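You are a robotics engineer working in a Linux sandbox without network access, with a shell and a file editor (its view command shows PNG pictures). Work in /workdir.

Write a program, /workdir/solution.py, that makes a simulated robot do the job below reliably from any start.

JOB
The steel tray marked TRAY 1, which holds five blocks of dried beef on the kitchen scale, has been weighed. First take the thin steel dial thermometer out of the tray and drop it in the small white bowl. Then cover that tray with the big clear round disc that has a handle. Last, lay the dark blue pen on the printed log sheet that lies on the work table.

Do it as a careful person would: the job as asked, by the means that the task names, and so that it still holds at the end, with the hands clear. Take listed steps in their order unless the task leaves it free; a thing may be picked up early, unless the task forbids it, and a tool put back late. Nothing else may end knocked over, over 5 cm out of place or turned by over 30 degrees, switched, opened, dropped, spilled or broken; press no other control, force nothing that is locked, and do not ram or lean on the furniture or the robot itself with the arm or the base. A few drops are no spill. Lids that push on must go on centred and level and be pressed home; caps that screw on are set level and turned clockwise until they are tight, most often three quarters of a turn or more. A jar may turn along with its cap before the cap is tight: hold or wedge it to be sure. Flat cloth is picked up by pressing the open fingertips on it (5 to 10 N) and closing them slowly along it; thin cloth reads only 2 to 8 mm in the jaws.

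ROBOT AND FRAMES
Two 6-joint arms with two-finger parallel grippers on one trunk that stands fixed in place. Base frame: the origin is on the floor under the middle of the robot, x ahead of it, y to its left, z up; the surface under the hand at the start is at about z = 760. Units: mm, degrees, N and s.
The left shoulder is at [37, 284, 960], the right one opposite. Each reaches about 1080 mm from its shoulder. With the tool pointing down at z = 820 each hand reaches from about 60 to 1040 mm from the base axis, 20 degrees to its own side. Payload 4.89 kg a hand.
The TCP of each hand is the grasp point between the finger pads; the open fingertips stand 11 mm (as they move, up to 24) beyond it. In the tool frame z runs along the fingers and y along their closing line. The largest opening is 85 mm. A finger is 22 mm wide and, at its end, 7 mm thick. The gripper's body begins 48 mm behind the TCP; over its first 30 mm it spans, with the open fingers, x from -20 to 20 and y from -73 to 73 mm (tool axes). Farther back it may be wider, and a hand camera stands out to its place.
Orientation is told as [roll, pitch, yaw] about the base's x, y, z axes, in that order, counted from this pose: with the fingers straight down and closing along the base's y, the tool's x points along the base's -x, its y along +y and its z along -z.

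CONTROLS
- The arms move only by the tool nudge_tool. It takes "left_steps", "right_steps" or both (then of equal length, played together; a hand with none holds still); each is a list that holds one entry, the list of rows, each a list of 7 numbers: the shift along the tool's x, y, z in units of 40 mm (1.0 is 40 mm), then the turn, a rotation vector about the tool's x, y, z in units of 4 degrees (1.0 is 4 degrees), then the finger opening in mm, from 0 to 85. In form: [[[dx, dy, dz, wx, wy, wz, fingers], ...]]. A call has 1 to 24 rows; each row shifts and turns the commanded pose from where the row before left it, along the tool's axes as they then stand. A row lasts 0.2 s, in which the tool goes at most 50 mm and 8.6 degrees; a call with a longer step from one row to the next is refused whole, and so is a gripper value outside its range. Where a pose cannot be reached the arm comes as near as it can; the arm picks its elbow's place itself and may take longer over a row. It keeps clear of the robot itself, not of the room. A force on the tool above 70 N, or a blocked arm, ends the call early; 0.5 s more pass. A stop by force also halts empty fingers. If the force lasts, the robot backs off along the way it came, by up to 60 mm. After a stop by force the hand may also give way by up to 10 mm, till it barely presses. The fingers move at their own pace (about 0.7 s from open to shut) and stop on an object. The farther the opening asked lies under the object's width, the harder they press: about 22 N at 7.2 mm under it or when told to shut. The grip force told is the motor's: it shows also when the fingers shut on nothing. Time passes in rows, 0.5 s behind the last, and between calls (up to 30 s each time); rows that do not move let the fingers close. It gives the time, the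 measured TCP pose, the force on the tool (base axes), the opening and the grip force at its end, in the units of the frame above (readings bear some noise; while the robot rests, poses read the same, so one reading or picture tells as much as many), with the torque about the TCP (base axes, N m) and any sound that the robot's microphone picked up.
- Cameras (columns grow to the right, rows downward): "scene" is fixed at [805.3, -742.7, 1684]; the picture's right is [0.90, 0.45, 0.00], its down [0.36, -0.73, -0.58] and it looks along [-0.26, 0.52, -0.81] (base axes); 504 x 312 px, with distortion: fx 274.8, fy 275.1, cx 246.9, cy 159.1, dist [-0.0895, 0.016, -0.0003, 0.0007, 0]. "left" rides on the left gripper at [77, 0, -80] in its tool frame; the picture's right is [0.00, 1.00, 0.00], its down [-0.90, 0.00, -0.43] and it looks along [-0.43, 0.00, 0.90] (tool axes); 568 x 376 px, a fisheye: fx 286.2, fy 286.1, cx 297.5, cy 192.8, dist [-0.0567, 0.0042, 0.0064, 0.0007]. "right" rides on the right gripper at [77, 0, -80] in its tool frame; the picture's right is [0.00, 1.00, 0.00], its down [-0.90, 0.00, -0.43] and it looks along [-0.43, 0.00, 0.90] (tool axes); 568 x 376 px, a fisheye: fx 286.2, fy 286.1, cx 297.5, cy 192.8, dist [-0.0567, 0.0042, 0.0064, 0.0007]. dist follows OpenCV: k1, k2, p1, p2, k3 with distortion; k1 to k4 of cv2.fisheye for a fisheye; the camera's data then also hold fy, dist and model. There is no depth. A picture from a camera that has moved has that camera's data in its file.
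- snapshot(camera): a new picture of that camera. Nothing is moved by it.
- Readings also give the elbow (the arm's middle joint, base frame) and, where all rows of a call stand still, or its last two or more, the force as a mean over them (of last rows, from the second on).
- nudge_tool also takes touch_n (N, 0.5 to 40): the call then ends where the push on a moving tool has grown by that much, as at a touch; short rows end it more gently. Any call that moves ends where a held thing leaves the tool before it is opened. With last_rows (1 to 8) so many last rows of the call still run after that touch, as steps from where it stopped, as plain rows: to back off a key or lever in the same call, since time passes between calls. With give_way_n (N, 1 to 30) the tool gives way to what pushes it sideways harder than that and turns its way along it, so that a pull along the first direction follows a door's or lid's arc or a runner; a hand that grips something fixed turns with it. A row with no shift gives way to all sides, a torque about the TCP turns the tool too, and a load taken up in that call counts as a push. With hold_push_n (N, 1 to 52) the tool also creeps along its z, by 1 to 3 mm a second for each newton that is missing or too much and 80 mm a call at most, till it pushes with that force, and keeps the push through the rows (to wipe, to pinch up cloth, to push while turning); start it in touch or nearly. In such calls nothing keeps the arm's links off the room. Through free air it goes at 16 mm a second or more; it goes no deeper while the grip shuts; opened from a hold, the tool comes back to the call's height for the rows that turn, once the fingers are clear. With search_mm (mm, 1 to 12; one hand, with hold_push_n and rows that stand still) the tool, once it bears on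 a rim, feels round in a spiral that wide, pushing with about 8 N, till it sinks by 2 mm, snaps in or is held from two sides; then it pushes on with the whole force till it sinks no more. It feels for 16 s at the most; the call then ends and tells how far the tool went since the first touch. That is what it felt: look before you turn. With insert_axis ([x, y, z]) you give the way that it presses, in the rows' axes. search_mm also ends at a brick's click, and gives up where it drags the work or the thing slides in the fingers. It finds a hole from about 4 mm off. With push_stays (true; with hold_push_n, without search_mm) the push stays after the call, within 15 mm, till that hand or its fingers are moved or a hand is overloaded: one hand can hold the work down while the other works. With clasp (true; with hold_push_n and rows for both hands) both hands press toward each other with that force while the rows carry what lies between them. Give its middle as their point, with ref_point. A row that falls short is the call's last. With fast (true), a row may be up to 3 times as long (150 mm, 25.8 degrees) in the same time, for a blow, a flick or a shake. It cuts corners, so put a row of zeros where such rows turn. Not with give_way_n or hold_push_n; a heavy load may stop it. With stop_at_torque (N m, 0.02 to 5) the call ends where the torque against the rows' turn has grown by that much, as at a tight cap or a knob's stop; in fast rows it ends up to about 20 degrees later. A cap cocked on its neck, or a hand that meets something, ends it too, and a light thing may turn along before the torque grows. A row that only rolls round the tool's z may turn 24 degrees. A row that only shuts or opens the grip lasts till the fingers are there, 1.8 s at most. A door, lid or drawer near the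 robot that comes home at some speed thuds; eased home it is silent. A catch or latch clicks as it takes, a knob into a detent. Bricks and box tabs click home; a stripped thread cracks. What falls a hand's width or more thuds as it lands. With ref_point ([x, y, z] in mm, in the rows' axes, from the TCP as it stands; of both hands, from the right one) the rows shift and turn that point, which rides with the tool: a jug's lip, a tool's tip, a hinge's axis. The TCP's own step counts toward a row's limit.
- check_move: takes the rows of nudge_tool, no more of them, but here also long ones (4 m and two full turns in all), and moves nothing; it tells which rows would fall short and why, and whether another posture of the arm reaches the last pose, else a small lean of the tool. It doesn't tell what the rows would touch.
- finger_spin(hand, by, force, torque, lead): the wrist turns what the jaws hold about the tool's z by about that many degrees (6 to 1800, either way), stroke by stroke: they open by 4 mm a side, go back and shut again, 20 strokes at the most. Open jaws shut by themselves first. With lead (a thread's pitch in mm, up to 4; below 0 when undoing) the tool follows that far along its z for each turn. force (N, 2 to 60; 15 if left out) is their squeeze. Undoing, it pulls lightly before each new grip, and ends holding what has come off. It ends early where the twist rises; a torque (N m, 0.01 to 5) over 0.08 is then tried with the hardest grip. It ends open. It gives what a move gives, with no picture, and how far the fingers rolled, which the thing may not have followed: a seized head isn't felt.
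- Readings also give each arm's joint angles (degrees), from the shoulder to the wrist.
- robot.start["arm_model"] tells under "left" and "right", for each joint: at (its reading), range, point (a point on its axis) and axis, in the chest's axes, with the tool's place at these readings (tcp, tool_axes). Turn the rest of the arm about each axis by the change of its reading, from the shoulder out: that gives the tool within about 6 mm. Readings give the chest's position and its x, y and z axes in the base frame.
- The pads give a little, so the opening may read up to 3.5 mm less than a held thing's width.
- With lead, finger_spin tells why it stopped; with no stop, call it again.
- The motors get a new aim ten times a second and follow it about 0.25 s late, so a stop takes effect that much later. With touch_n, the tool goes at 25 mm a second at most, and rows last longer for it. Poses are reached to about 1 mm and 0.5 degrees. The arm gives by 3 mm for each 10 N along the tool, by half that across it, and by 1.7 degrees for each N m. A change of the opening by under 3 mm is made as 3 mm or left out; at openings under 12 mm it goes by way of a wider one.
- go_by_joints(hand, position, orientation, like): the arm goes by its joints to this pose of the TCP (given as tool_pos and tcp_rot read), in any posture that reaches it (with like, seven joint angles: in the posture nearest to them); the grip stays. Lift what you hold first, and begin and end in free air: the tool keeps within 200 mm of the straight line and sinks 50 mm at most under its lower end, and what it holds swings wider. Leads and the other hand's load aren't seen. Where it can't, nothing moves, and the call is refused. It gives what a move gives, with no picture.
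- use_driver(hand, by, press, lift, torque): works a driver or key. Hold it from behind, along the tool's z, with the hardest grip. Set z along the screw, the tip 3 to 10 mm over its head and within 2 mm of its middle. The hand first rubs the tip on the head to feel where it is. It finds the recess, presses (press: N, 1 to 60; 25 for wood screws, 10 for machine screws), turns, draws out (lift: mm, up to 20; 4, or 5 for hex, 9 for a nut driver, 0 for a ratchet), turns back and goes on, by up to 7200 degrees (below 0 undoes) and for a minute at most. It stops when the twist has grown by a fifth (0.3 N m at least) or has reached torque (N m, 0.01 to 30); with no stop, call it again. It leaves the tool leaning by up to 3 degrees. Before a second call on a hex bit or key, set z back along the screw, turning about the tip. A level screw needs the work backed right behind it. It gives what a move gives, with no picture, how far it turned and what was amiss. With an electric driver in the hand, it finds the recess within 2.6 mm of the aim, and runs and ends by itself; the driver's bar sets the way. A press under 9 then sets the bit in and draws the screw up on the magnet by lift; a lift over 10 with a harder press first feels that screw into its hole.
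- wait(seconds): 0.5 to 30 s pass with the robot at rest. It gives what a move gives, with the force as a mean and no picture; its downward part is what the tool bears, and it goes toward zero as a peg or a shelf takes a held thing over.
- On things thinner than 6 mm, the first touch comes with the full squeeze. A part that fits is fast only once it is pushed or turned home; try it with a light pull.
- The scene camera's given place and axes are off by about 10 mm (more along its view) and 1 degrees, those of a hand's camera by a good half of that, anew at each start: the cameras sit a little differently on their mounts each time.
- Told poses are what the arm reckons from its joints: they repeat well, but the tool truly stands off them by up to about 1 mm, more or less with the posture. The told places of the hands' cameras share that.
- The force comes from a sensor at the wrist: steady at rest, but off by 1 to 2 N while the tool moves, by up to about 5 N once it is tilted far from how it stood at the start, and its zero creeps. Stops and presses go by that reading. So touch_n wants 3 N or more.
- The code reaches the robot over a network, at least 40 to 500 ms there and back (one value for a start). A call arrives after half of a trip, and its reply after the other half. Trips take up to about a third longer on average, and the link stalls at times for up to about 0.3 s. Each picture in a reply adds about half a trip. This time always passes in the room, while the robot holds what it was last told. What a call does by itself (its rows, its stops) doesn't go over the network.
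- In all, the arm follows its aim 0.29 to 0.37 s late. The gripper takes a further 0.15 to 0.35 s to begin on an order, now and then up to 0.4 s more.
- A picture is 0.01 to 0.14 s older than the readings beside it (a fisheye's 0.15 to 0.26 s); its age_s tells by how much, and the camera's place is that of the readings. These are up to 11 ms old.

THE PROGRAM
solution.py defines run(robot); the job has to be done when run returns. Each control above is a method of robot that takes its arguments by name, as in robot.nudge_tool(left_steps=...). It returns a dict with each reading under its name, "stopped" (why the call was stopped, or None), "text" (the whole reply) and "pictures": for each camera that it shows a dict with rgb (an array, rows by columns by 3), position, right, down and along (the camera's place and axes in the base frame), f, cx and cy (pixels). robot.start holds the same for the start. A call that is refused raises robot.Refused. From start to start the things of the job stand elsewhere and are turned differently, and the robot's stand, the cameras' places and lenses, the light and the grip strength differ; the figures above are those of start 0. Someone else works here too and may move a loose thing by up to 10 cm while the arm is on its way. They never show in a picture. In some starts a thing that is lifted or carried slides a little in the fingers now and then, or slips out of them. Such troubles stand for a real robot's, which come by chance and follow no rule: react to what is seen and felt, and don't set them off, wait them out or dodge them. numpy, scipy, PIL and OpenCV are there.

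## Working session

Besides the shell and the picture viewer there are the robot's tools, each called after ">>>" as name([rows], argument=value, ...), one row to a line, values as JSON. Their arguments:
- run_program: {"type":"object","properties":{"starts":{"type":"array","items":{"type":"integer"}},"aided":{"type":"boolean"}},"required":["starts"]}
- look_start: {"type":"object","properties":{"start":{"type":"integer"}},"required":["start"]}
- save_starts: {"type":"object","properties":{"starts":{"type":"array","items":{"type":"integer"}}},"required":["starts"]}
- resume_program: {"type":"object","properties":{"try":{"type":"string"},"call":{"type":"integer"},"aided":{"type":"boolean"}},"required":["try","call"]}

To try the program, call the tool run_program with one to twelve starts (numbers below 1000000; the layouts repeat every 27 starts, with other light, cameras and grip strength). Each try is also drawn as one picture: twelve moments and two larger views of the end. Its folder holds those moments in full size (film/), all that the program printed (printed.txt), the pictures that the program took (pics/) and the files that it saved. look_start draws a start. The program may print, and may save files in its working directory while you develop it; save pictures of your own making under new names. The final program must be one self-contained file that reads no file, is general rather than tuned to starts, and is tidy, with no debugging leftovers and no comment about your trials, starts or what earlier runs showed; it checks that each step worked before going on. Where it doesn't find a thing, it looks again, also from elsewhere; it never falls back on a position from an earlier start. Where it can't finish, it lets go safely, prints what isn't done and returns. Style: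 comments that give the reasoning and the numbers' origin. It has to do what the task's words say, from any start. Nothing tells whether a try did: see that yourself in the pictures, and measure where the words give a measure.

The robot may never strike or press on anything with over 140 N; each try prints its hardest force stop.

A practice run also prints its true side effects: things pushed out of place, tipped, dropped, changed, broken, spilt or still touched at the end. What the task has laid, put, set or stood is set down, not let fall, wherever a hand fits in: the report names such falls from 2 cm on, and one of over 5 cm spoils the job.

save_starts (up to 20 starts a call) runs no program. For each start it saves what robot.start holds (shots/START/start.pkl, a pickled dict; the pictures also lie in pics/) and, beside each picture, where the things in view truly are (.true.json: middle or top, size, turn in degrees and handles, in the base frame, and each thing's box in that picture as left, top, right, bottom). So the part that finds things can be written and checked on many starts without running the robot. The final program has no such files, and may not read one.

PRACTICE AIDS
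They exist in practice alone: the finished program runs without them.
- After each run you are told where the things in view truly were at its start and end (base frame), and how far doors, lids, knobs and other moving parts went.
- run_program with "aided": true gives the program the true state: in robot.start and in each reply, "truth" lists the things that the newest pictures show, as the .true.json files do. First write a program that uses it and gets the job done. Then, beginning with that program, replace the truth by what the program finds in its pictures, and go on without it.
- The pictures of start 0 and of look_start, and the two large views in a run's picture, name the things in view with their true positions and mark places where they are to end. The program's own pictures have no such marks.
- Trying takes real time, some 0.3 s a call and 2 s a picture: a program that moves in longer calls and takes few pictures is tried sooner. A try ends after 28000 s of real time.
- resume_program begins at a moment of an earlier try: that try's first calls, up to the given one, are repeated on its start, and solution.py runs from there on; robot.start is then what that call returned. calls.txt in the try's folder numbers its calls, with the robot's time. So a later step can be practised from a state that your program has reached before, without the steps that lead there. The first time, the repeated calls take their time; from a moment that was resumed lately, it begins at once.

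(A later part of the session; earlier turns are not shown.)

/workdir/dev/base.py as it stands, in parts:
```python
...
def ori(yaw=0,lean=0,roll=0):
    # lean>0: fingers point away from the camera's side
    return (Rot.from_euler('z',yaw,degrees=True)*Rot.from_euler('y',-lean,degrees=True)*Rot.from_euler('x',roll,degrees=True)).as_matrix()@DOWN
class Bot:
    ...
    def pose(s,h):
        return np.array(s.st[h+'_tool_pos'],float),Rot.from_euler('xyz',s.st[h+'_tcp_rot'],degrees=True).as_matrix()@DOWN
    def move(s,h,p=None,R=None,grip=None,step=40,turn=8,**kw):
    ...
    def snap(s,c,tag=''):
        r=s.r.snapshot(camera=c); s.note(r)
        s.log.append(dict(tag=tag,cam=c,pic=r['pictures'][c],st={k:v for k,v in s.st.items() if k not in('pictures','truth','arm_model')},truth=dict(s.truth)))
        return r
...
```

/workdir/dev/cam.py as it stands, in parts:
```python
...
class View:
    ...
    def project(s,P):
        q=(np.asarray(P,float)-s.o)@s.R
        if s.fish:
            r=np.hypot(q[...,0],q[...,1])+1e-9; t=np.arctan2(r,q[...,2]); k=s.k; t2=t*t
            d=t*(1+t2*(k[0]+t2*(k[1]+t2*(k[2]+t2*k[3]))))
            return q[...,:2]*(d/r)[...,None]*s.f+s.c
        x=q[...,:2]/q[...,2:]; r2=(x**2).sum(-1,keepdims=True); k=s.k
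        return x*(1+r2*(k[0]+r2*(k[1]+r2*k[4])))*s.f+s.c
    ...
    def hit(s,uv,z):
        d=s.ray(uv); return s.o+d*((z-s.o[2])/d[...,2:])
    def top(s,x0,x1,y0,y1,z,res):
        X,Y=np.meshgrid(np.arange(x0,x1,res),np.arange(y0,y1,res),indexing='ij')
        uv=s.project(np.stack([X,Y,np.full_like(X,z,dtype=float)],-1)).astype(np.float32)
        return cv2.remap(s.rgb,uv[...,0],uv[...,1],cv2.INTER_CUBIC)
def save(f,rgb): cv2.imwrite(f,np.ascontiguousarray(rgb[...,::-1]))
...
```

View /workdir/view/a.png

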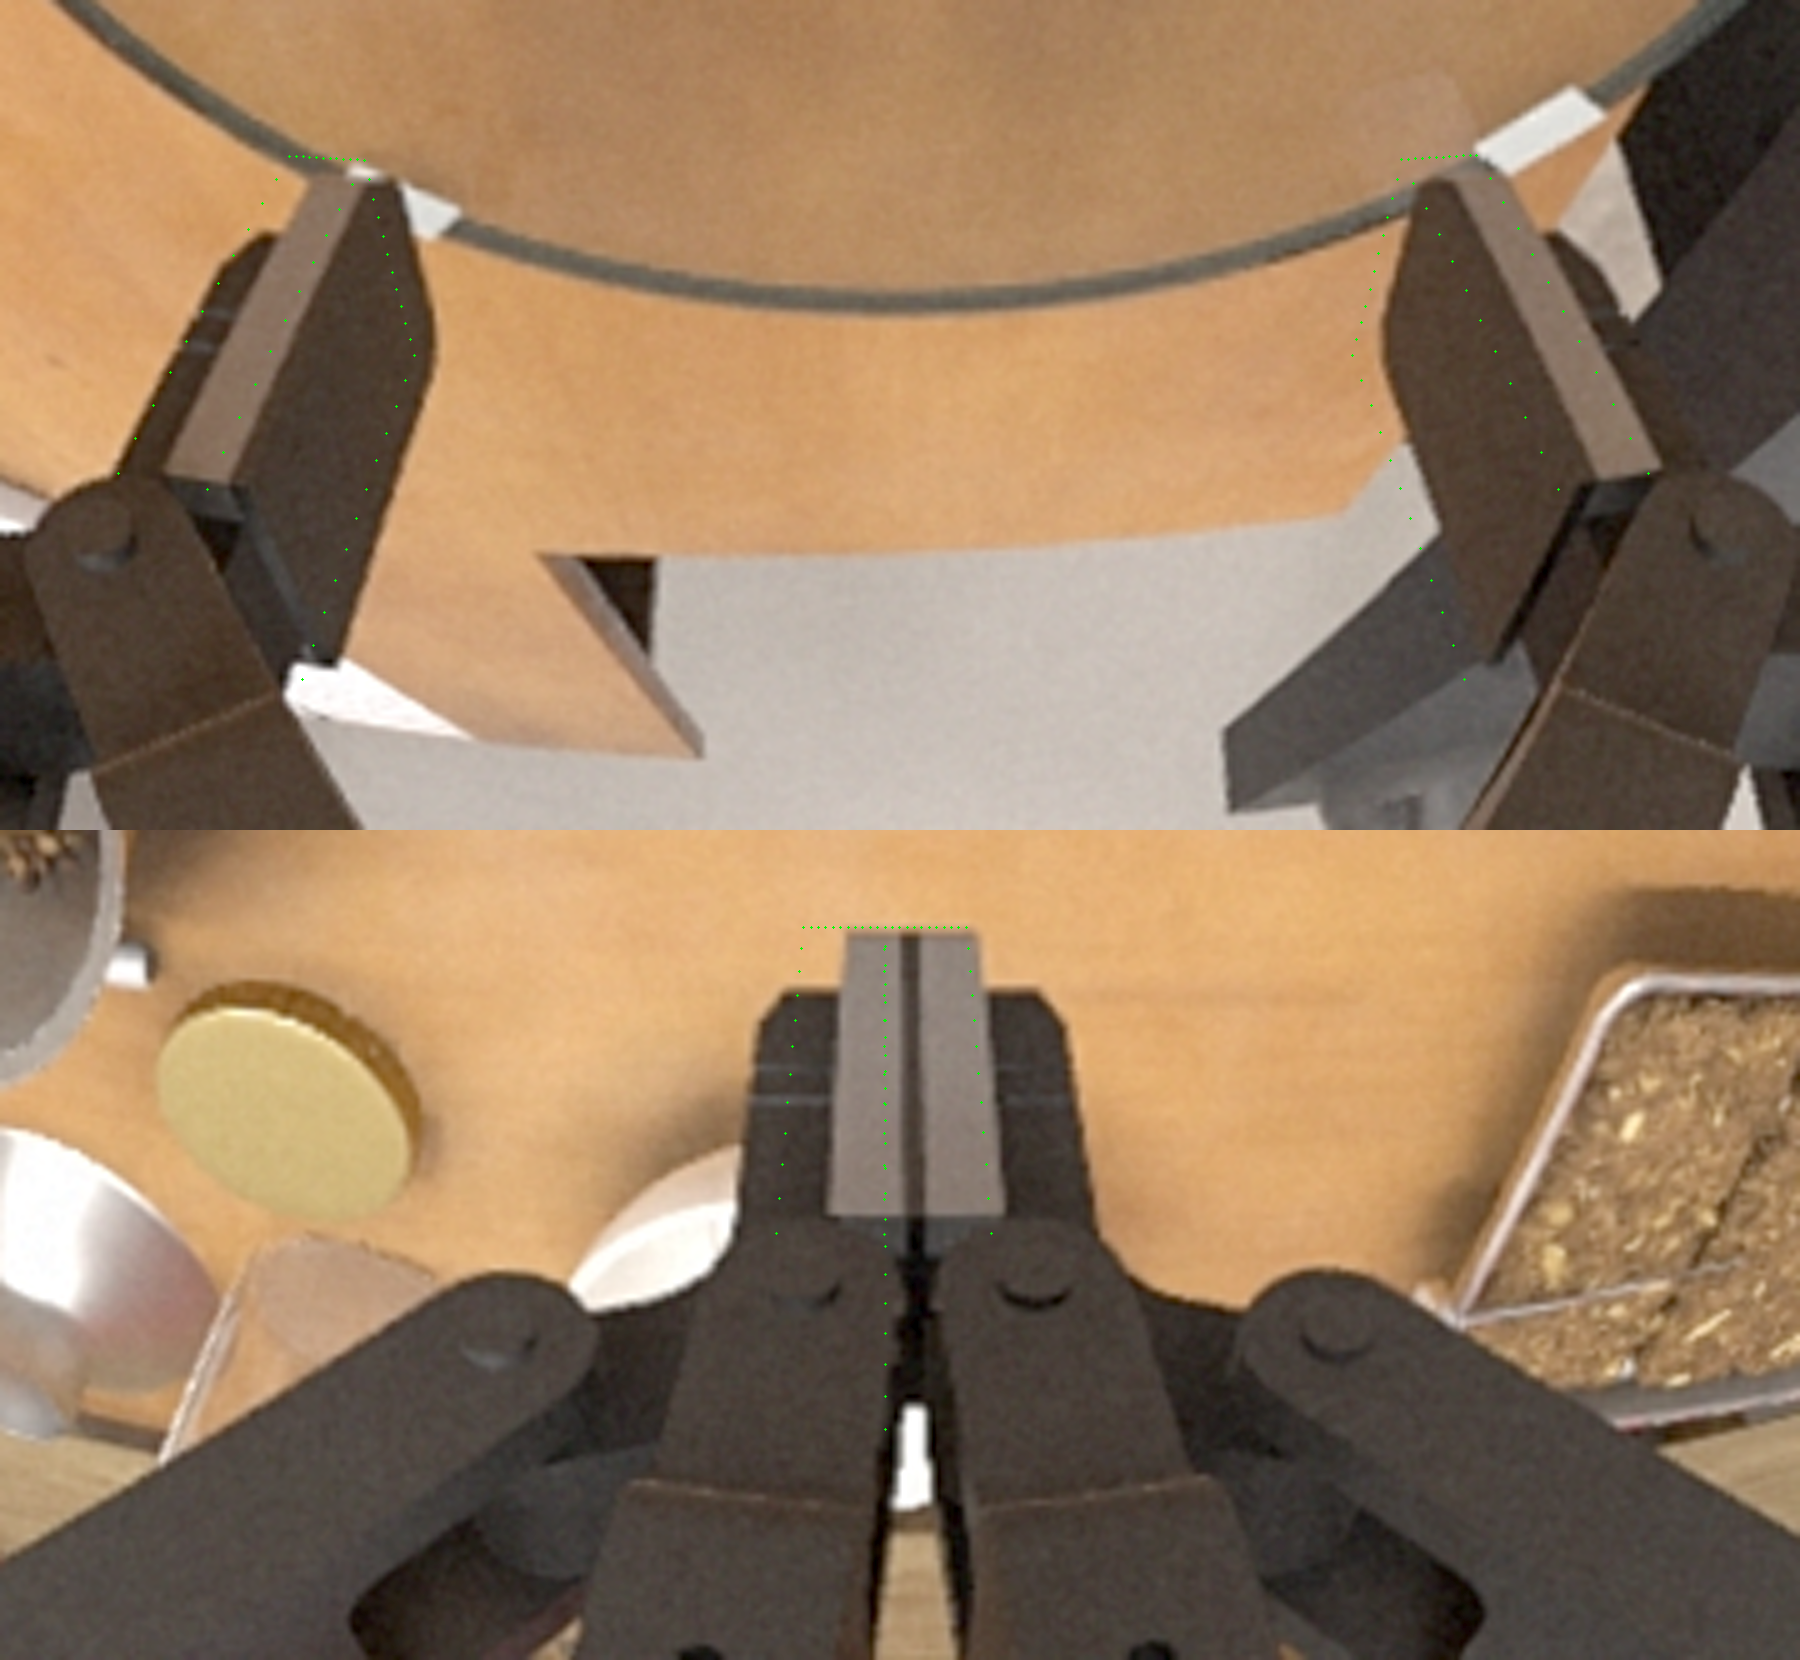

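```bash
cd /workdir; cat > dev/ba.py <<'E'
from cam import *
from scipy.optimize import least_squares
import copy
def corrected(pic,d):
    v=View(pic); v.o=v.o+v.R@d[:3]; v.R=v.R@Rot.from_rotvec(np.radians(d[3:])).as_matrix(); return v
def ba(es,box,z=814,verbose=True):
    sift=cv2.SIFT_create(contrastThreshold=0.02); F=[]
    res=0.7
    for e in es:
        v=View(e['pic']); t=v.top(*box,z,res)
        k,d=sift.detectAndCompute(cv2.cvtColor(t,cv2.COLOR_RGB2GRAY),None)
        P=np.array([[box[0]+p.pt[1]*res,box[2]+p.pt[0]*res,z] for p in k])
        F.append((P,v.project(P),d))
    M=[]
    for i in range(len(es)):
        for j in range(i):
            m=cv2.BFMatcher().knnMatch(F[i][2],F[j][2],k=2)
            m=[(a.queryIdx,a.trainIdx) for a,b in m if a.distance<0.8*b.distance and np.linalg.norm(F[i][0][a.queryIdx]-F[j][0][a.trainIdx])<22]
            if len(m)>8:
                m=np.array(m); M.append((i,j,F[i][1][m[:,0]],F[j][1][m[:,1]]))
    def f(x):
        V=[corrected(e['pic'],x[:6]) for e in es]; out=[]
        for i,j,a,b in M:
            out.append((V[i].hit(a,x[6])-V[j].hit(b,x[6]))[:,:2].ravel()*np.sqrt(min(1,30/len(a))))
        return np.concatenate(out)
    r=least_squares(f,np.r_[np.zeros(6),z],loss='soft_l1',f_scale=0.5)
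    if verbose: print([(i,j,len(a)) for i,j,a,b in M], r.x.round(2),'med',np.median(abs(r.fun)).round(2))
    return r.x
if __name__=='__main__':
    L=pickle.load(open('runs/003_start0/log.pkl','rb'))
    es=[e for e in L if e['cam']=='right' and e['tag'] in('over','th0','th90','th90l','th0l','back')]
    x=ba(es,(730,920,-170,100)); np.save('dev/m003.npy',x[:6])
E
PYTHONPATH=dev python3 dev/ba.py; PYTHONPATH=dev python3 - <<'E'
from ba import *
L=pickle.load(open('runs/003_start0/log.pkl','rb')); d=np.load('dev/m003.npy')
E={e['tag']:e for e in L if e['cam']=='right'}
def vert(v,o,u,s0,s1,z0,z1,res):
    Z,S=np.meshgrid(np.arange(z1,z0,-res),np.arange(s0,s1,res),indexing='ij')
    P=np.stack([o[0]+u[0]*S,o[1]+u[1]*S,Z],-1); uv=v.project(P).astype(np.float32)
    im=cv2.remap(v.rgb,uv[...,0],uv[...,1],cv2.INTER_CUBIC)
    return grid(im,s0,s1,z1,z0,res)
def grid(im,s0,s1,a0,a1,res):
    im=im.copy()
    for s in range(int(np.ceil(s0/10)*10),int(s1),10):
        x=int((s-s0)/res); im[::4,x]=(0,255,0); cv2.putText(im,str(s),(x-10,12),0,0.4,(0,0,255))
    lo,hi=min(a0,a1),max(a0,a1)
    for z in range(int(np.ceil(lo/10)*10),int(hi),10):
        y=min(int(abs(z-a0)/res),im.shape[0]-1); im[y,::4]=(0,255,0); cv2.putText(im,str(z),(0,y),0,0.4,(0,0,255))
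    return im
v=corrected(E['th0']['pic'],d); a=grid(v.top(820,880,-200,-50,819,1/8),-200,-50,820,880,1/8)
v=corrected(E['disc2']['pic'],d); b=vert(v,(379,-317),(np.cos(np.radians(5)),np.sin(np.radians(5))),-75,75,750,810,1/8)
v=corrected(E['th90l']['pic'],d); c=vert(v,(849.3,-189),(1,0),-75,75,795,845,1/8)
save('view/a.png',np.vstack([a,b,c]))
# bowl circles
ims=[]
for t in('th0l','back','th0'):
    v=corrected(E[t]['pic'],d); S=4; c=v.project([847,-371,795]); o=np.maximum(c-[75,75],0).astype(int)
    im=cv2.resize(v.rgb[o[1]:o[1]+170,o[0]:o[0]+150],None,fx=S,fy=S,interpolation=cv2.INTER_CUBIC)
    an=np.linspace(0,2*np.pi,120)
    for r,z in[(75,828),(68,808),(58,788),(42,768),(32,764)]:
        for u in (v.project(np.c_[847+r*np.cos(an),-371+r*np.sin(an),0*an+z])-o+.5)*S-.5: cv2.circle(im,tuple(int(x) for x in u),1,(0,200,0),-1)
    ims.append(im)
save('view/b.png',np.hstack(ims))
E
```

```text
Traceback (most recent call last):
  File "/workdir/dev/ba.py", line 1, in <module>
    from cam import *
  File "/workdir/dev/cam.py", line 1, in <module>
    import numpy as np, cv2, pickle
ModuleNotFoundError: No module named 'cv2'
Traceback (most recent call last):
  File "<stdin>", line 1, in <module>
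  File "/workdir/dev/ba.py", line 1, in <module>
    from cam import *
  File "/workdir/dev/cam.py", line 1, in <module>
    import numpy as np, cv2, pickle
ModuleNotFoundError: No module named 'cv2'
```

View /workdir/view/a.png

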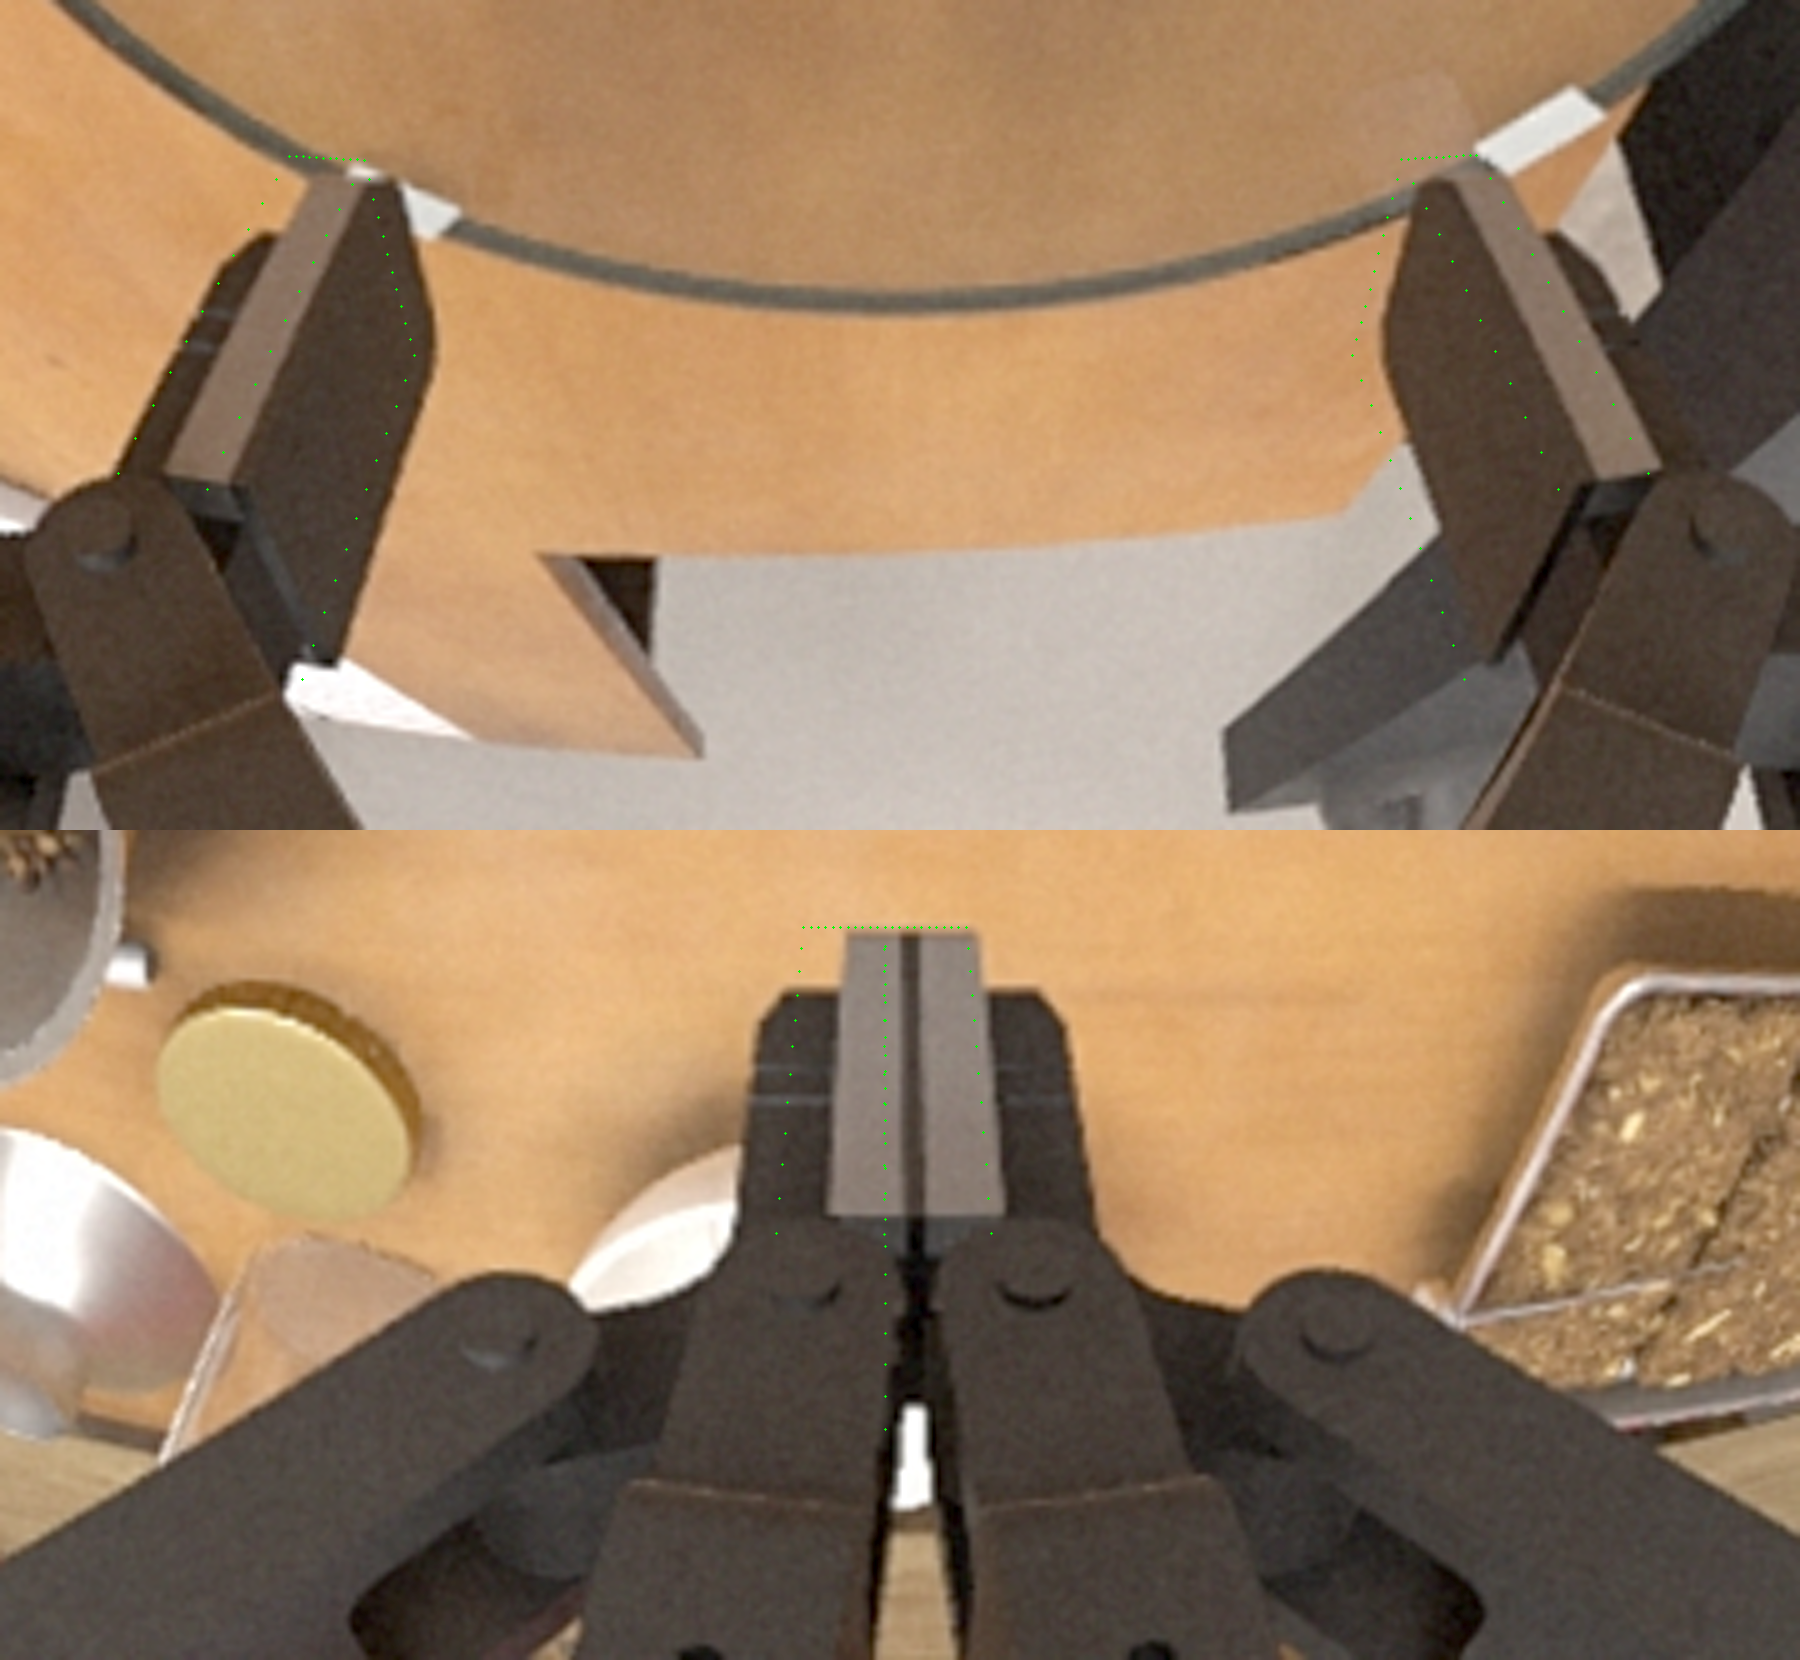

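View /workdir/view/b.png

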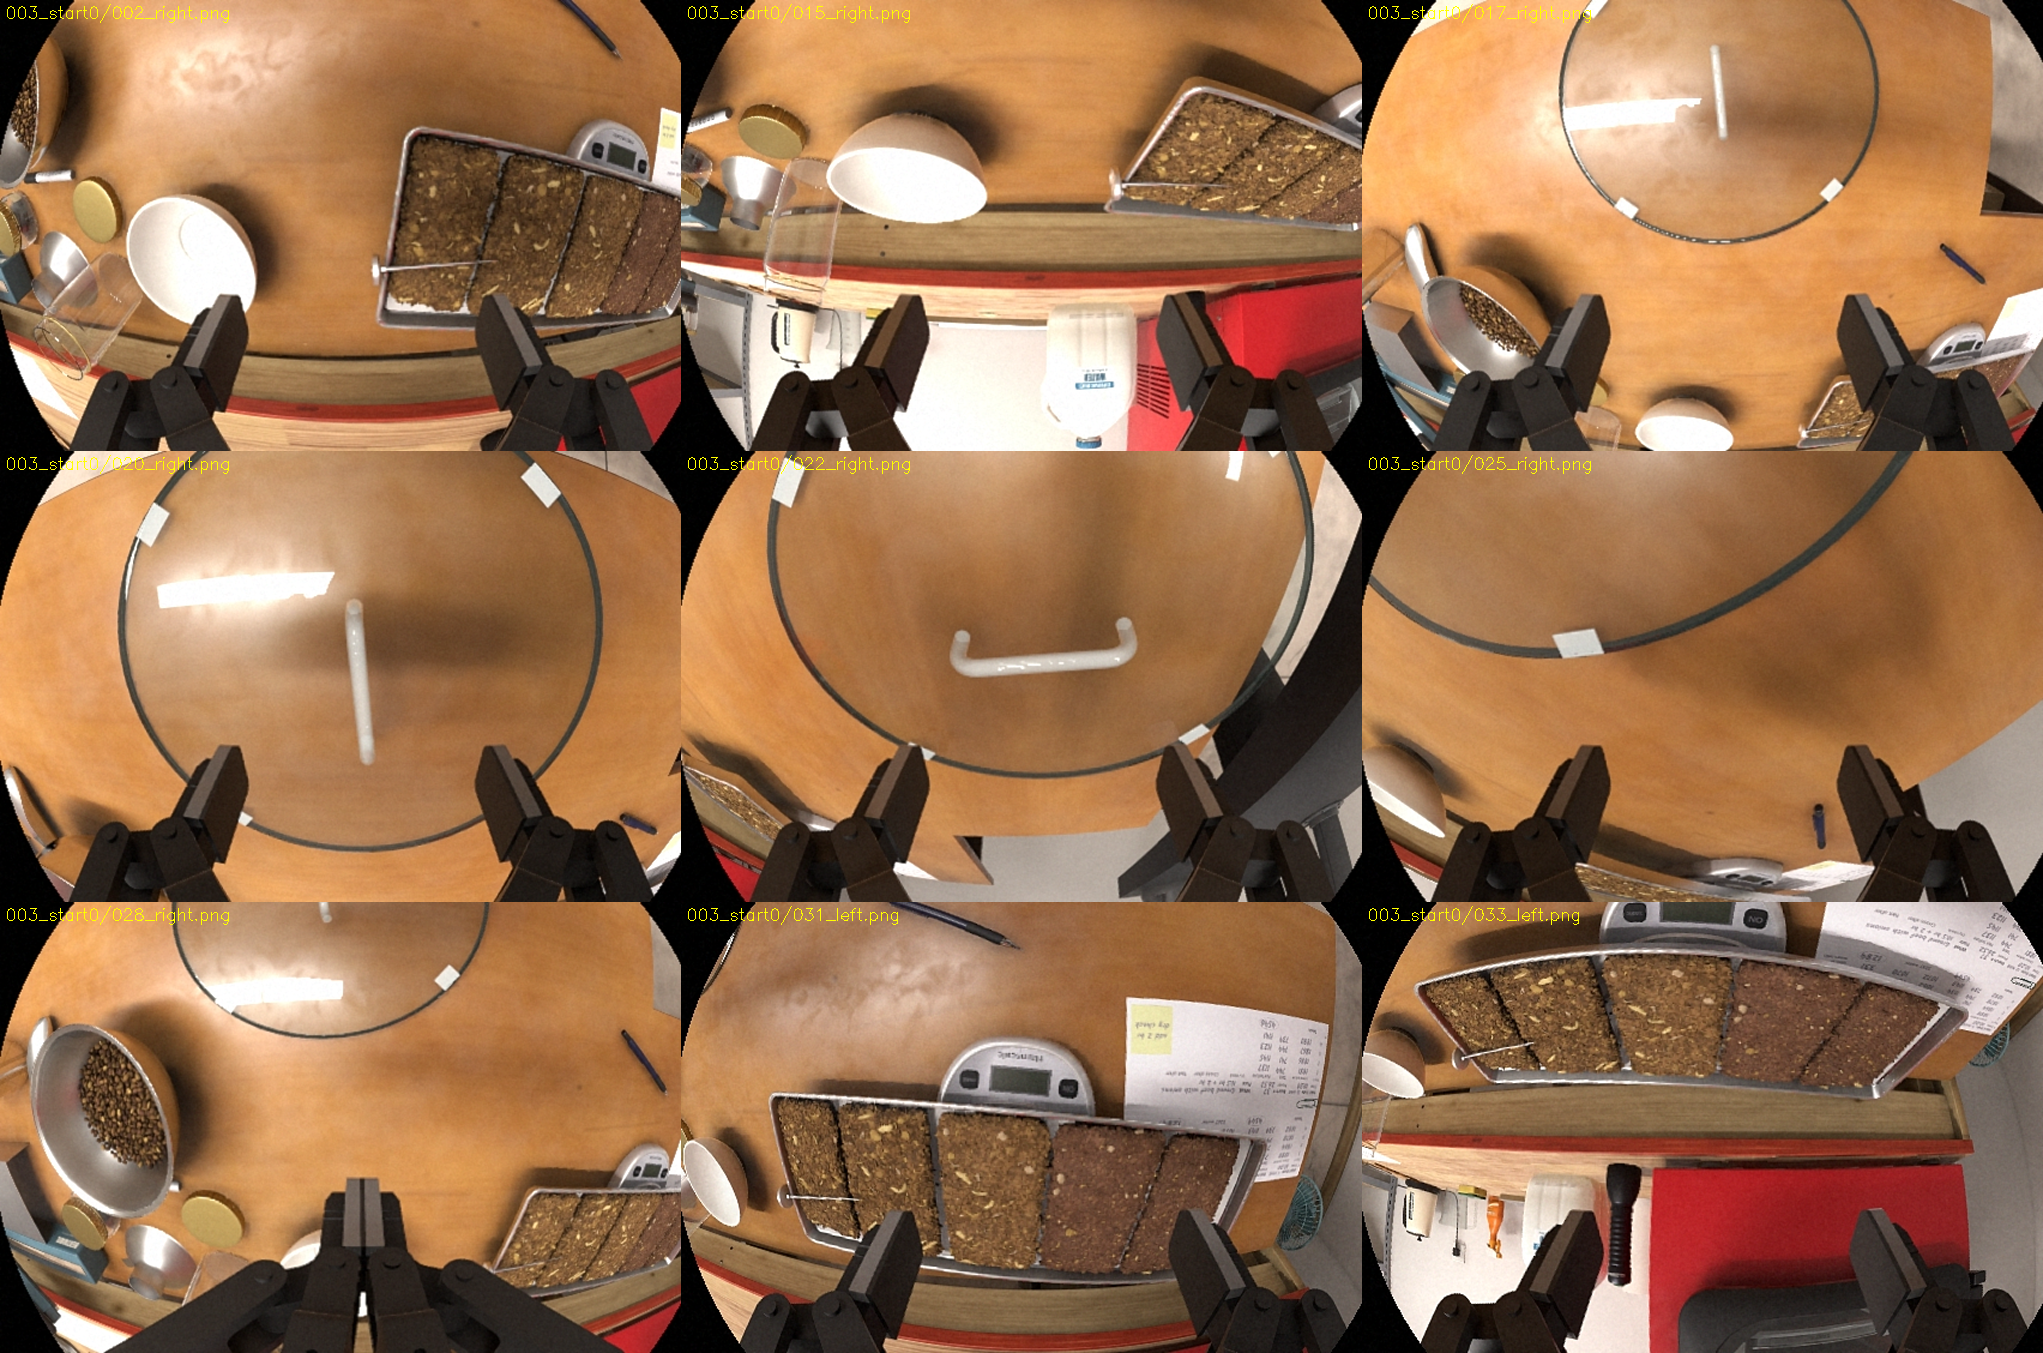

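```bash
cd /workdir; python3 dev/ba.py; cat > dev/meas.py <<'E'
from ba import *
L=pickle.load(open('runs/003_start0/log.pkl','rb')); d=np.load('dev/m003.npy')
E={e['tag']:e for e in L if e['cam']=='right'}
def vert(v,o,u,s0,s1,z0,z1,res):
    Z,S=np.meshgrid(np.arange(z1,z0,-res),np.arange(s0,s1,res),indexing='ij')
    P=np.stack([o[0]+u[0]*S,o[1]+u[1]*S,Z],-1); uv=v.project(P).astype(np.float32)
    im=cv2.remap(v.rgb,uv[...,0],uv[...,1],cv2.INTER_CUBIC)
    return grid(im,s0,s1,z1,z0,res)
def grid(im,s0,s1,a0,a1,res):
    im=im.copy()
    for s in range(int(np.ceil(s0/10)*10),int(s1),10):
        x=int((s-s0)/res); im[::4,x]=(0,255,0); cv2.putText(im,str(s),(x-10,12),0,0.4,(0,0,255))
    lo,hi=min(a0,a1),max(a0,a1)
    for z in range(int(np.ceil(lo/10)*10),int(hi),10):
        y=min(int(abs(z-a0)/res),im.shape[0]-1); im[y,::4]=(0,255,0); cv2.putText(im,str(z),(0,y),0,0.4,(0,0,255))
    return im
v=corrected(E['th0']['pic'],d); a=grid(v.top(825,875,-200,-50,819,1/6),-200,-50,825,875,1/6)
v=corrected(E['disc2']['pic'],d); b=vert(v,(379,-317),(np.cos(np.radians(5)),np.sin(np.radians(5))),-75,75,752,802,1/6)
v=corrected(E['th90l']['pic'],d); c=vert(v,(849.3,-189),(1,0),-75,75,795,845,1/6)
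ims=[]
for t in('th0l','back'):
    v=corrected(E[t]['pic'],d); S=3; cc=v.project([847,-371,795]); o=np.maximum(cc-[75,75],0).astype(int)
    im=cv2.resize(v.rgb[o[1]:o[1]+150,o[0]:o[0]+150],None,fx=S,fy=S,interpolation=cv2.INTER_CUBIC)
    an=np.linspace(0,2*np.pi,120)
    for r,z in[(75,828),(68,808),(58,788),(42,768),(32,764)]:
        for u in (v.project(np.c_[847+r*np.cos(an),-371+r*np.sin(an),0*an+z])-o+.5)*S-.5: cv2.circle(im,tuple(int(x) for x in u),1,(0,200,0),-1)
    ims.append(im)
save('view/a.png',np.hstack([np.vstack([a,b,c]),np.vstack(ims)]))
E
python3 dev/meas.py && echo ok
```

```text
[(1, 0, 150), (2, 0, 40), (2, 1, 79), (3, 0, 15), (3, 1, 21), (3, 2, 57), (4, 0, 63), (4, 1, 119), (4, 2, 34), (4, 3, 24), (5, 0, 48), (5, 1, 31), (5, 2, 18), (5, 3, 22), (5, 4, 53)] [-1.2200e+00 -8.0000e-01  3.0000e-01 -7.7000e-01 -1.9000e-01  1.3000e-01
  8.1363e+02] med 0.27
ok
```

View /workdir/view/a.png

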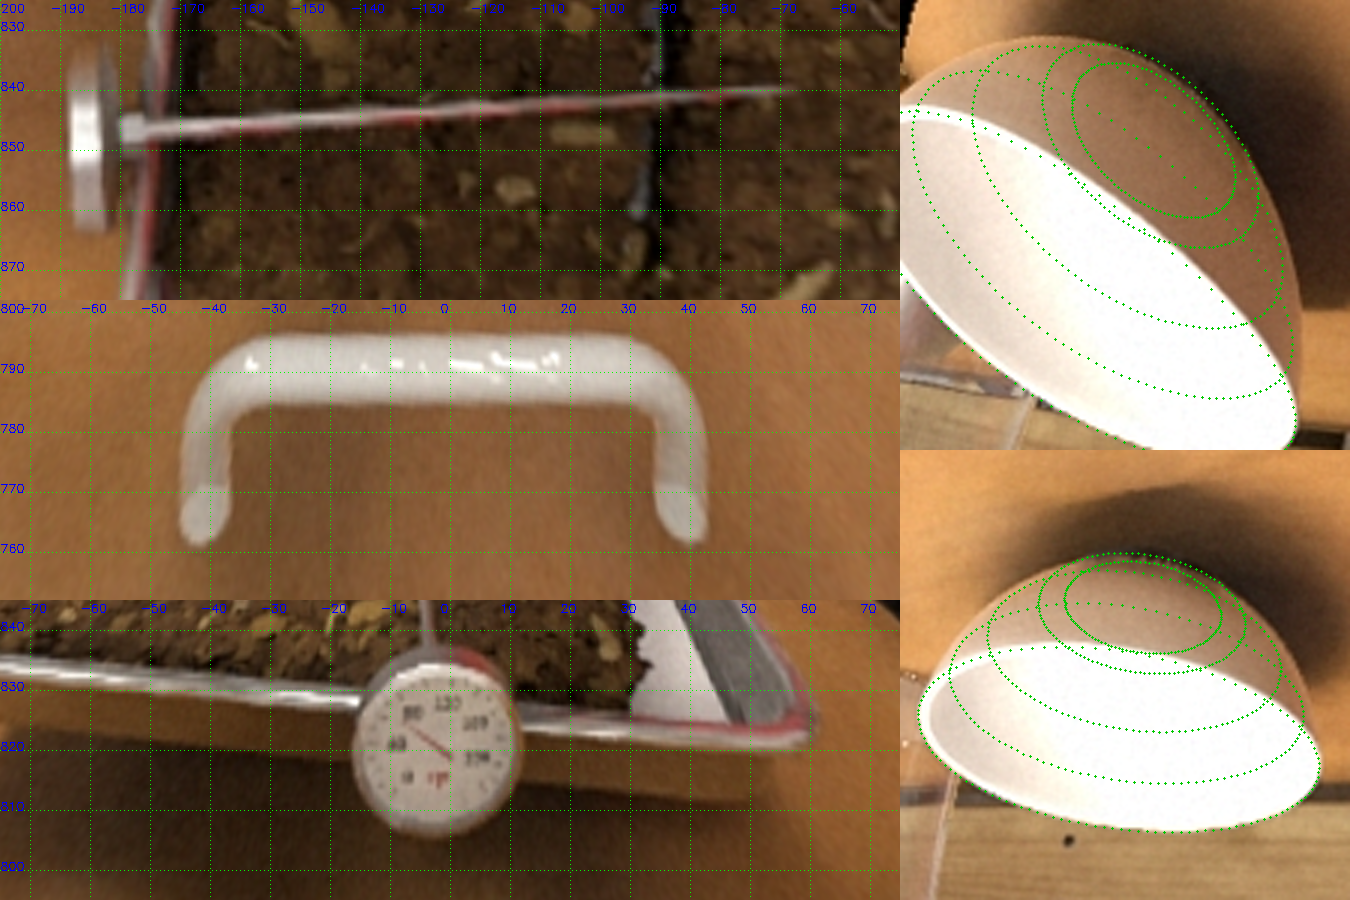

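```bash
cd /workdir; cat > dev/aided.py <<'E'
def unit(a): return np.array([np.cos(np.radians(a)),np.sin(np.radians(a)),0.])
def tilted(R,deg,az):
    return Rot.from_rotvec(np.cross([0,0,-1.],unit(az))*np.radians(deg)).as_matrix()@R
def wrap(a,p=360): return (a+p/2)%p-p/2
def az(h,p): return np.degrees(np.arctan2(p[1]-(420 if h=='left' else -420),p[0]-60))
Z=np.array([0,0,1.])
def run(robot):
    b=Bot(robot); T=b.truth
    for c in('left','right'):
        b.log.append(dict(tag='start',cam=c,pic=robot.start['pictures'][c],st={k:v for k,v in b.st.items() if k not in('pictures','truth','arm_model')},truth=dict(b.truth)))
    C=lambda n: np.array(T[n]['centre'],float)
    try:
        b.move('right',[760,-280,1130],ori(0,10)); b.snap('right','bowlview')
        b.move('left',[740,83,1090],ori(0,15)); b.snap('left','trayview')
        tr=C('steel tray')
        b.move('left',[tr[0]-60,tr[1],930],ori(-70,0)); b.snap('left','ba1')
        b.move('left',[tr[0]-60,tr[1],930],ori(50,0)); b.snap('left','ba2')
        b.move('left',[tr[0]-60,tr[1],920],ori(0,30)); b.snap('left','ba3')
        b.move('left',[637,150,1100],ori(0,0)); b.snap('left','penview')
        b.move('left',[600,300,1050],ori(0,0))
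        th=C('dial thermometer'); u=unit(T['dial thermometer']['yaw']+90); dial=th-58*u; yaw=T['dial thermometer']['yaw']
        b.move('right',dial+[-40,20,100],ori(70,0)); b.snap('right','ba1')
        b.move('right',dial+[-40,60,100],ori(0,30)); b.snap('right','ba3')
        b.move('right',dial+[0,25,100],ori(yaw,5)); b.snap('right','th1')
        b.move('right',dial+[0,0,50],ori(yaw),grip=24); b.snap('right','th2')
        b.move('right',dial+[0,0,24.5+4.5],ori(yaw),step=2,touch_n=3); b.snap('right','th3')
        b.move('right',grip=0); b.snap('right','th4')
        b.move('right',dial+[0,0,65],ori(yaw),step=10); b.snap('right','th5')
        bo=C('small bowl'); a=az('right',bo); p=bo-55*unit(a); p[2]=890
        b.move('right',p,ori(a-90),step=25); b.snap('right','bowl1')
        bo=C('small bowl'); p=bo-55*unit(a); p[2]=890
        b.move('right',p,ori(a-90),step=25)
        p[2]=849; b.move('right',p,ori(a-90),step=3,touch_n=3); b.snap('right','bowl2')
        r=b.move('right',grip=14); print(r['text'][-200:])
        b.move('right',p+[0,0,60],step=15); 
        b.move('right',[bo[0]-40,bo[1],920],ori(0,10),grip=85); b.snap('right','bowl3'); print(T['dial thermometer'],T['small bowl'])
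        b.move('right',[600,-560,1080],ori(0))
        b.move('left',[460,-200,1100],ori(-45)); b.snap('left','discview')
        for k in range(3):
            di=C('clear baffle disc'); a=az('left',di); yaw=a+wrap(T['clear baffle disc']['yaw']-a,180)
            R=tilted(ori(yaw),12,a); bar=np.r_[di[:2],790.5]
            b.move('left',bar-R[:,2]*110,R); b.snap('left','disc1')
            b.move('left',bar-R[:,2]*45,R,grip=36); b.snap('left','disc2')
            if np.linalg.norm(C('clear baffle disc')-di)<2: break
        b.move('left',bar-R[:,2]*9,R,step=4,touch_n=4)
        b.move('left',grip=0); b.snap('left','disc3')
        p,R=b.pose('left'); off=bar-p
        b.move('left',p+[0,0,20],R,step=5); r=robot.wait(seconds=1); print(r['left_mean force'],r['left_torque'])
        b.move('left',p+[0,0,75],R,step=15); b.snap('left','disc4'); print(T['clear baffle disc'])
        a2=az('left',tr); Q=Rot.from_euler('z',a2-a,degrees=True).as_matrix()
        goal=np.r_[tr[:2],790.5+75]-Q@off
        mid=np.array([tr[0]-280,tr[1]-60,goal[2]])
        b.move('left',mid,Q@R,step=25,turn=5); b.snap('left','disc5')
        b.move('left',goal,Q@R,step=20); b.snap('left','disc6'); print(T['clear baffle disc'])
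        b.move('left',goal-[0,0,24],Q@R,step=1.5,touch_n=3); r=robot.wait(seconds=0.5); print(r['left_mean force'],r['left_torque'])
        b.move('left',grip=36); p,R=b.pose('left')
        b.move('left',p-R[:,2]*50,step=12)
        b.move('left',[tr[0]-107,tr[1],1050],ori(0,15),grip=85); b.snap('left','disc7'); print(T['clear baffle disc'])
        b.move('left',[637,150,1100],ori(0,0)); b.snap('left','penview2')
        for k in range(3):
            pe=C('ballpoint pen'); a=az('left',pe); yaw=a+wrap(T['ballpoint pen']['yaw']-a,180); R=ori(yaw)
            b.move('left',pe+[0,0,130],R); b.snap('left','pen1')
            b.move('left',pe+[0,0,55],R,grip=26); b.snap('left','pen2')
            if np.linalg.norm(C('ballpoint pen')-pe)<2: break
        b.move('left',pe+[0,0,21],R,step=3,touch_n=4)
        b.move('left',grip=0); b.snap('left','pen3')
        p,R=b.pose('left'); b.move('left',p+[0,0,30],step=10); b.snap('left','pen4')
        sh=C('batch log sheet'); g=np.array([sh[0]-62,sh[1],p[2]+30]); R=ori(-88 if yaw<0 else 92)
        b.move('left',[g[0]-70,g[1]-30,g[2]],R,step=25)
        b.move('left',g,R,step=25); b.snap('left','pen5')
        b.move('left',g-[0,0,33],R,step=2,touch_n=3)
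        b.move('left',grip=26); b.move('left',g+[0,0,40],step=15)
        b.move('left',g+[0,0,200],ori(0),grip=85); b.snap('left','pen6')
    finally:
        b.save()
E
cat dev/base.py dev/aided.py > solution.py
```

```text
(no output)
```

>>> run_program(starts=[1], aided=true)

```text
start 1: the program ran to its end; ended at 124 s after 83 calls; force stops 0; side effects: none; picture: runs/004_start1/film.png
truly, at the start (base frame, mm): dial thermometer middle [845.0, -178.0, 819.0], turned 4.0 degrees; small bowl middle [826.0, -371.0, 794.0], turned -29.0 degrees; clear baffle disc middle [508.0, -245.0, 778.0], turned 177.0 degrees; steel tray middle [847.0, 33.0, 806.0], turned -96.0 degrees; ballpoint pen middle [571.0, 134.0, 765.0], turned 64.0 degrees; batch log sheet middle [759.0, 291.0, 760.0], its own corners [[644.0, 425.0, 760.0], [657.0, 147.0, 760.0], [873.0, 156.0, 760.0], [860.0, 435.0, 760.0]], 100% lying open; scale on key middle [738.0, 93.0, 785.0], slid to -0.0 (shut 0.0, open 2.0); tare key middle [729.0, 6.0, 785.0], slid to -0.0 (shut 0.0, open 2.0); kitchen scale middle [800.0, 41.0, 778.0], turned -96.0 degrees; dark beef block middle [854.0, 122.0, 807.0], turned -96.0 degrees; beef and onion block middle [844.0, 21.0, 807.0], turned -96.0 degrees; baking paper liner middle [847.0, 33.0, 799.0], its own corners [[783.0, 289.0, 799.0], [731.0, -204.0, 799.0], [911.0, -223.0, 799.0], [963.0, 271.0, 799.0]], 100% lying open; dark beef block middle [865.0, 215.0, 807.0], turned -96.0 degrees; beef and onion block middle [819.0, -174.0, 807.0], turned -96.0 degrees; door latch middle [935.0, 43.0, 1213.0], turned to 0.0 degrees (shut 0.0, open 90.0); beef and onion block middle [832.0, -81.0, 807.0], turned -96.0 degrees
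truly, at the end (base frame, mm): dial thermometer middle [856.0, -367.0, 809.0], turned -90.0 degrees; small bowl middle [826.0, -371.0, 794.0], turned -29.0 degrees; clear baffle disc middle [849.0, 30.0, 835.0], turned -150.0 degrees; steel tray middle [847.0, 33.0, 806.0], turned -96.0 degrees; ballpoint pen middle [698.0, 291.0, 765.0], turned 92.0 degrees; batch log sheet middle [759.0, 291.0, 760.0], its own corners [[644.0, 425.0, 760.0], [657.0, 147.0, 760.0], [873.0, 156.0, 760.0], [860.0, 435.0, 760.0]], 100% lying open; dark beef block middle [865.0, 215.0, 807.0], turned -96.0 degrees; paper clip middle [751.0, 409.0, 761.0], turned -86.0 degrees; mixing bowl middle [630.0, -660.0, 810.0], turned -90.0 degrees; scale on key middle [738.0, 93.0, 785.0], slid to -0.0 (shut 0.0, open 2.0); dark beef block middle [854.0, 122.0, 807.0], turned -96.0 degrees; kitchen scale middle [800.0, 41.0, 778.0], turned -96.0 degrees; dryer door middle [982.0, 219.0, 1236.0], turned to 0.0 degrees (shut 0.0, open 115.0); tare key middle [729.0, 6.0, 785.0], slid to -0.0 (shut 0.0, open 2.0); baking paper liner middle [847.0, 33.0, 799.0], its own corners [[783.0, 289.0, 799.0], [731.0, -204.0, 799.0], [911.0, -223.0, 799.0], [963.0, 271.0, 799.0]], 100% lying open; beef and onion block middle [844.0, 21.0, 807.0], turned -96.0 degrees
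truly, parts that move: scale on key slides from 0 (shut) to 2 (open) mm: -0 at the start, -0 to -0 on the way, -0 at the end; tare key slides from 0 (shut) to 2 (open) mm: -0 at the start, -0 to -0 on the way, -0 at the end; door latch turns from 0 (shut) to 90 (open) degrees: 0 at the start, 0 to 0 on the way, 0 at the end; flashlight tail button slides from 0 (shut) to 2 (open) mm: -0 at the start, -0 to -0 on the way, -0 at the end; dryer door turns from 0 (shut) to 115 (open) degrees: 0 at the start, 0 to 0 on the way, 0 at the end
]
{'name': 'clear baffle disc', 'centre': [846.0, 31.0, 844.0], 'size': [312.0, 312.0, 35.0], 'yaw': -150.0, 'tilt': 4, 'foot_top_z': [811.0, 877.0], 'handles': [[845.0, 30.0, 856.0]]}
STOP stopped in row 5 (left hand): the force on the tool changed by as much as was asked; the commanded pose now lies on the row's line, as far along as the tool got
left t 86.5 to [845.9  33.8 850.5] err [-0.1  0.4 21.1] [0.  0.  0.1] F [-0.4, -0.1, -5.8] w 8.0 32.3 pics []
[-0.2, -0.29, -6.29] [0.02, -0.05, 0.02]
left t 89.1 to [845.8  34.2 871.6] err [0.2 0.  0.3] [ 0.   0.1 -0. ] F [-0.1, -0.1, -0.5] w 36.4 0.1 pics []
left t 91.0 to [836.3  38.9 920.7] err [-0.5  0.2  0.2] [0. 0. 0.] F [0.5, 0.0, -1.1] w 36.4 0.0 pics []
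left t 92.8 to [ 740.   33. 1050.] err [ 0.   0.2 -0.8] [-0.2 -0.   0. ] F [0.5, -0.6, -1.4] w 85.2 0.1 pics []
{'name': 'clear baffle disc', 'centre': [849.0, 30.0, 835.0], 'size': [312.0, 312.0, 35.0], 'yaw': -150.0, 'tilt': 0, 'foot_top_z': [817.0, 852.0], 'handles': [[849.0, 30.0, 847.0]]}
left t 94.9 to [ 637.  150. 1100.] err [ 0.  -0.4  0. ] [0.  0.1 0. ] F [0.2, 0.0, 0.2] w 85.2 0.0 pics []
left t 99.1 to [571. 134. 895.] err [-0.4  0.3  0. ] [ 0.1 -0.1 -0.1] F [0.0, 0.5, 0.5] w 85.2 0.1 pics []
left t 101.3 to [571. 134. 820.] err [-0.3  0.2  0.2] [-0.3 -0.  -0. ] F [0.4, 0.2, -0.2] w 26.0 0.1 pics []
left t 104.8 to [571. 134. 786.] err [-0.6 -0.1  0.3] [-0.3 -0.  -0. ] F [-0.2, 0.0, 0.4] w 26.0 0.1 pics []
left t 106.5 to [570.4 133.9 786.3] err [-0.1  0.1  0. ] [0.6 0.2 0. ] F [-0.2, -0.2, 0.3] w 10.4 31.9 pics []
left t 108.2 to [570.3 134.  816.3] err [0.2 0.2 0.2] [0.1 0.  0. ] F [-0.3, 0.0, -0.6] w 10.4 32.0 pics []
left t 110.6 to [627.  261.  816.3] err [-0.8 -0.1  0. ] [-0.2 -0.4  0.2] F [-0.3, -0.2, -0.1] w 10.4 31.9 pics []
left t 112.2 to [697.  291.  816.3] err [0.5 0.1 0.3] [0.1 0.1 0.1] F [-0.5, 0.1, -0.4] w 10.4 31.5 pics []
STOP stopped in row 17 (left hand): the force on the tool changed by as much as was asked; the commanded pose now lies on the row's line, as far along as the tool got
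left t 116.8 to [697.  291.  783.3] err [0.9 0.2 3.5] [0.1 0.1 0.1] F [-0.2, 0.0, 1.3] w 10.4 31.6 pics []
left t 118.2 to [697.9 291.2 786.8] err [-0.2  0.  -0.7] [-0.1  0.  -0. ] F [0.0, 0.2, -0.1] w 26.4 0.0 pics []
left t 120.1 to [697.  291.  856.3] err [ 0.1 -0.6  0.4] [-0.3 -0.   0. ] F [0.0, 0.3, -0.5] w 26.4 0.1 pics []
left t 123.1 to [ 697.   291.  1016.3] err [-0.1 -0.9 -0.6] [ 0.1  0.  -0.3] F [-0.1, 0.1, -0.6] w 84.8 0.0 pics []
```

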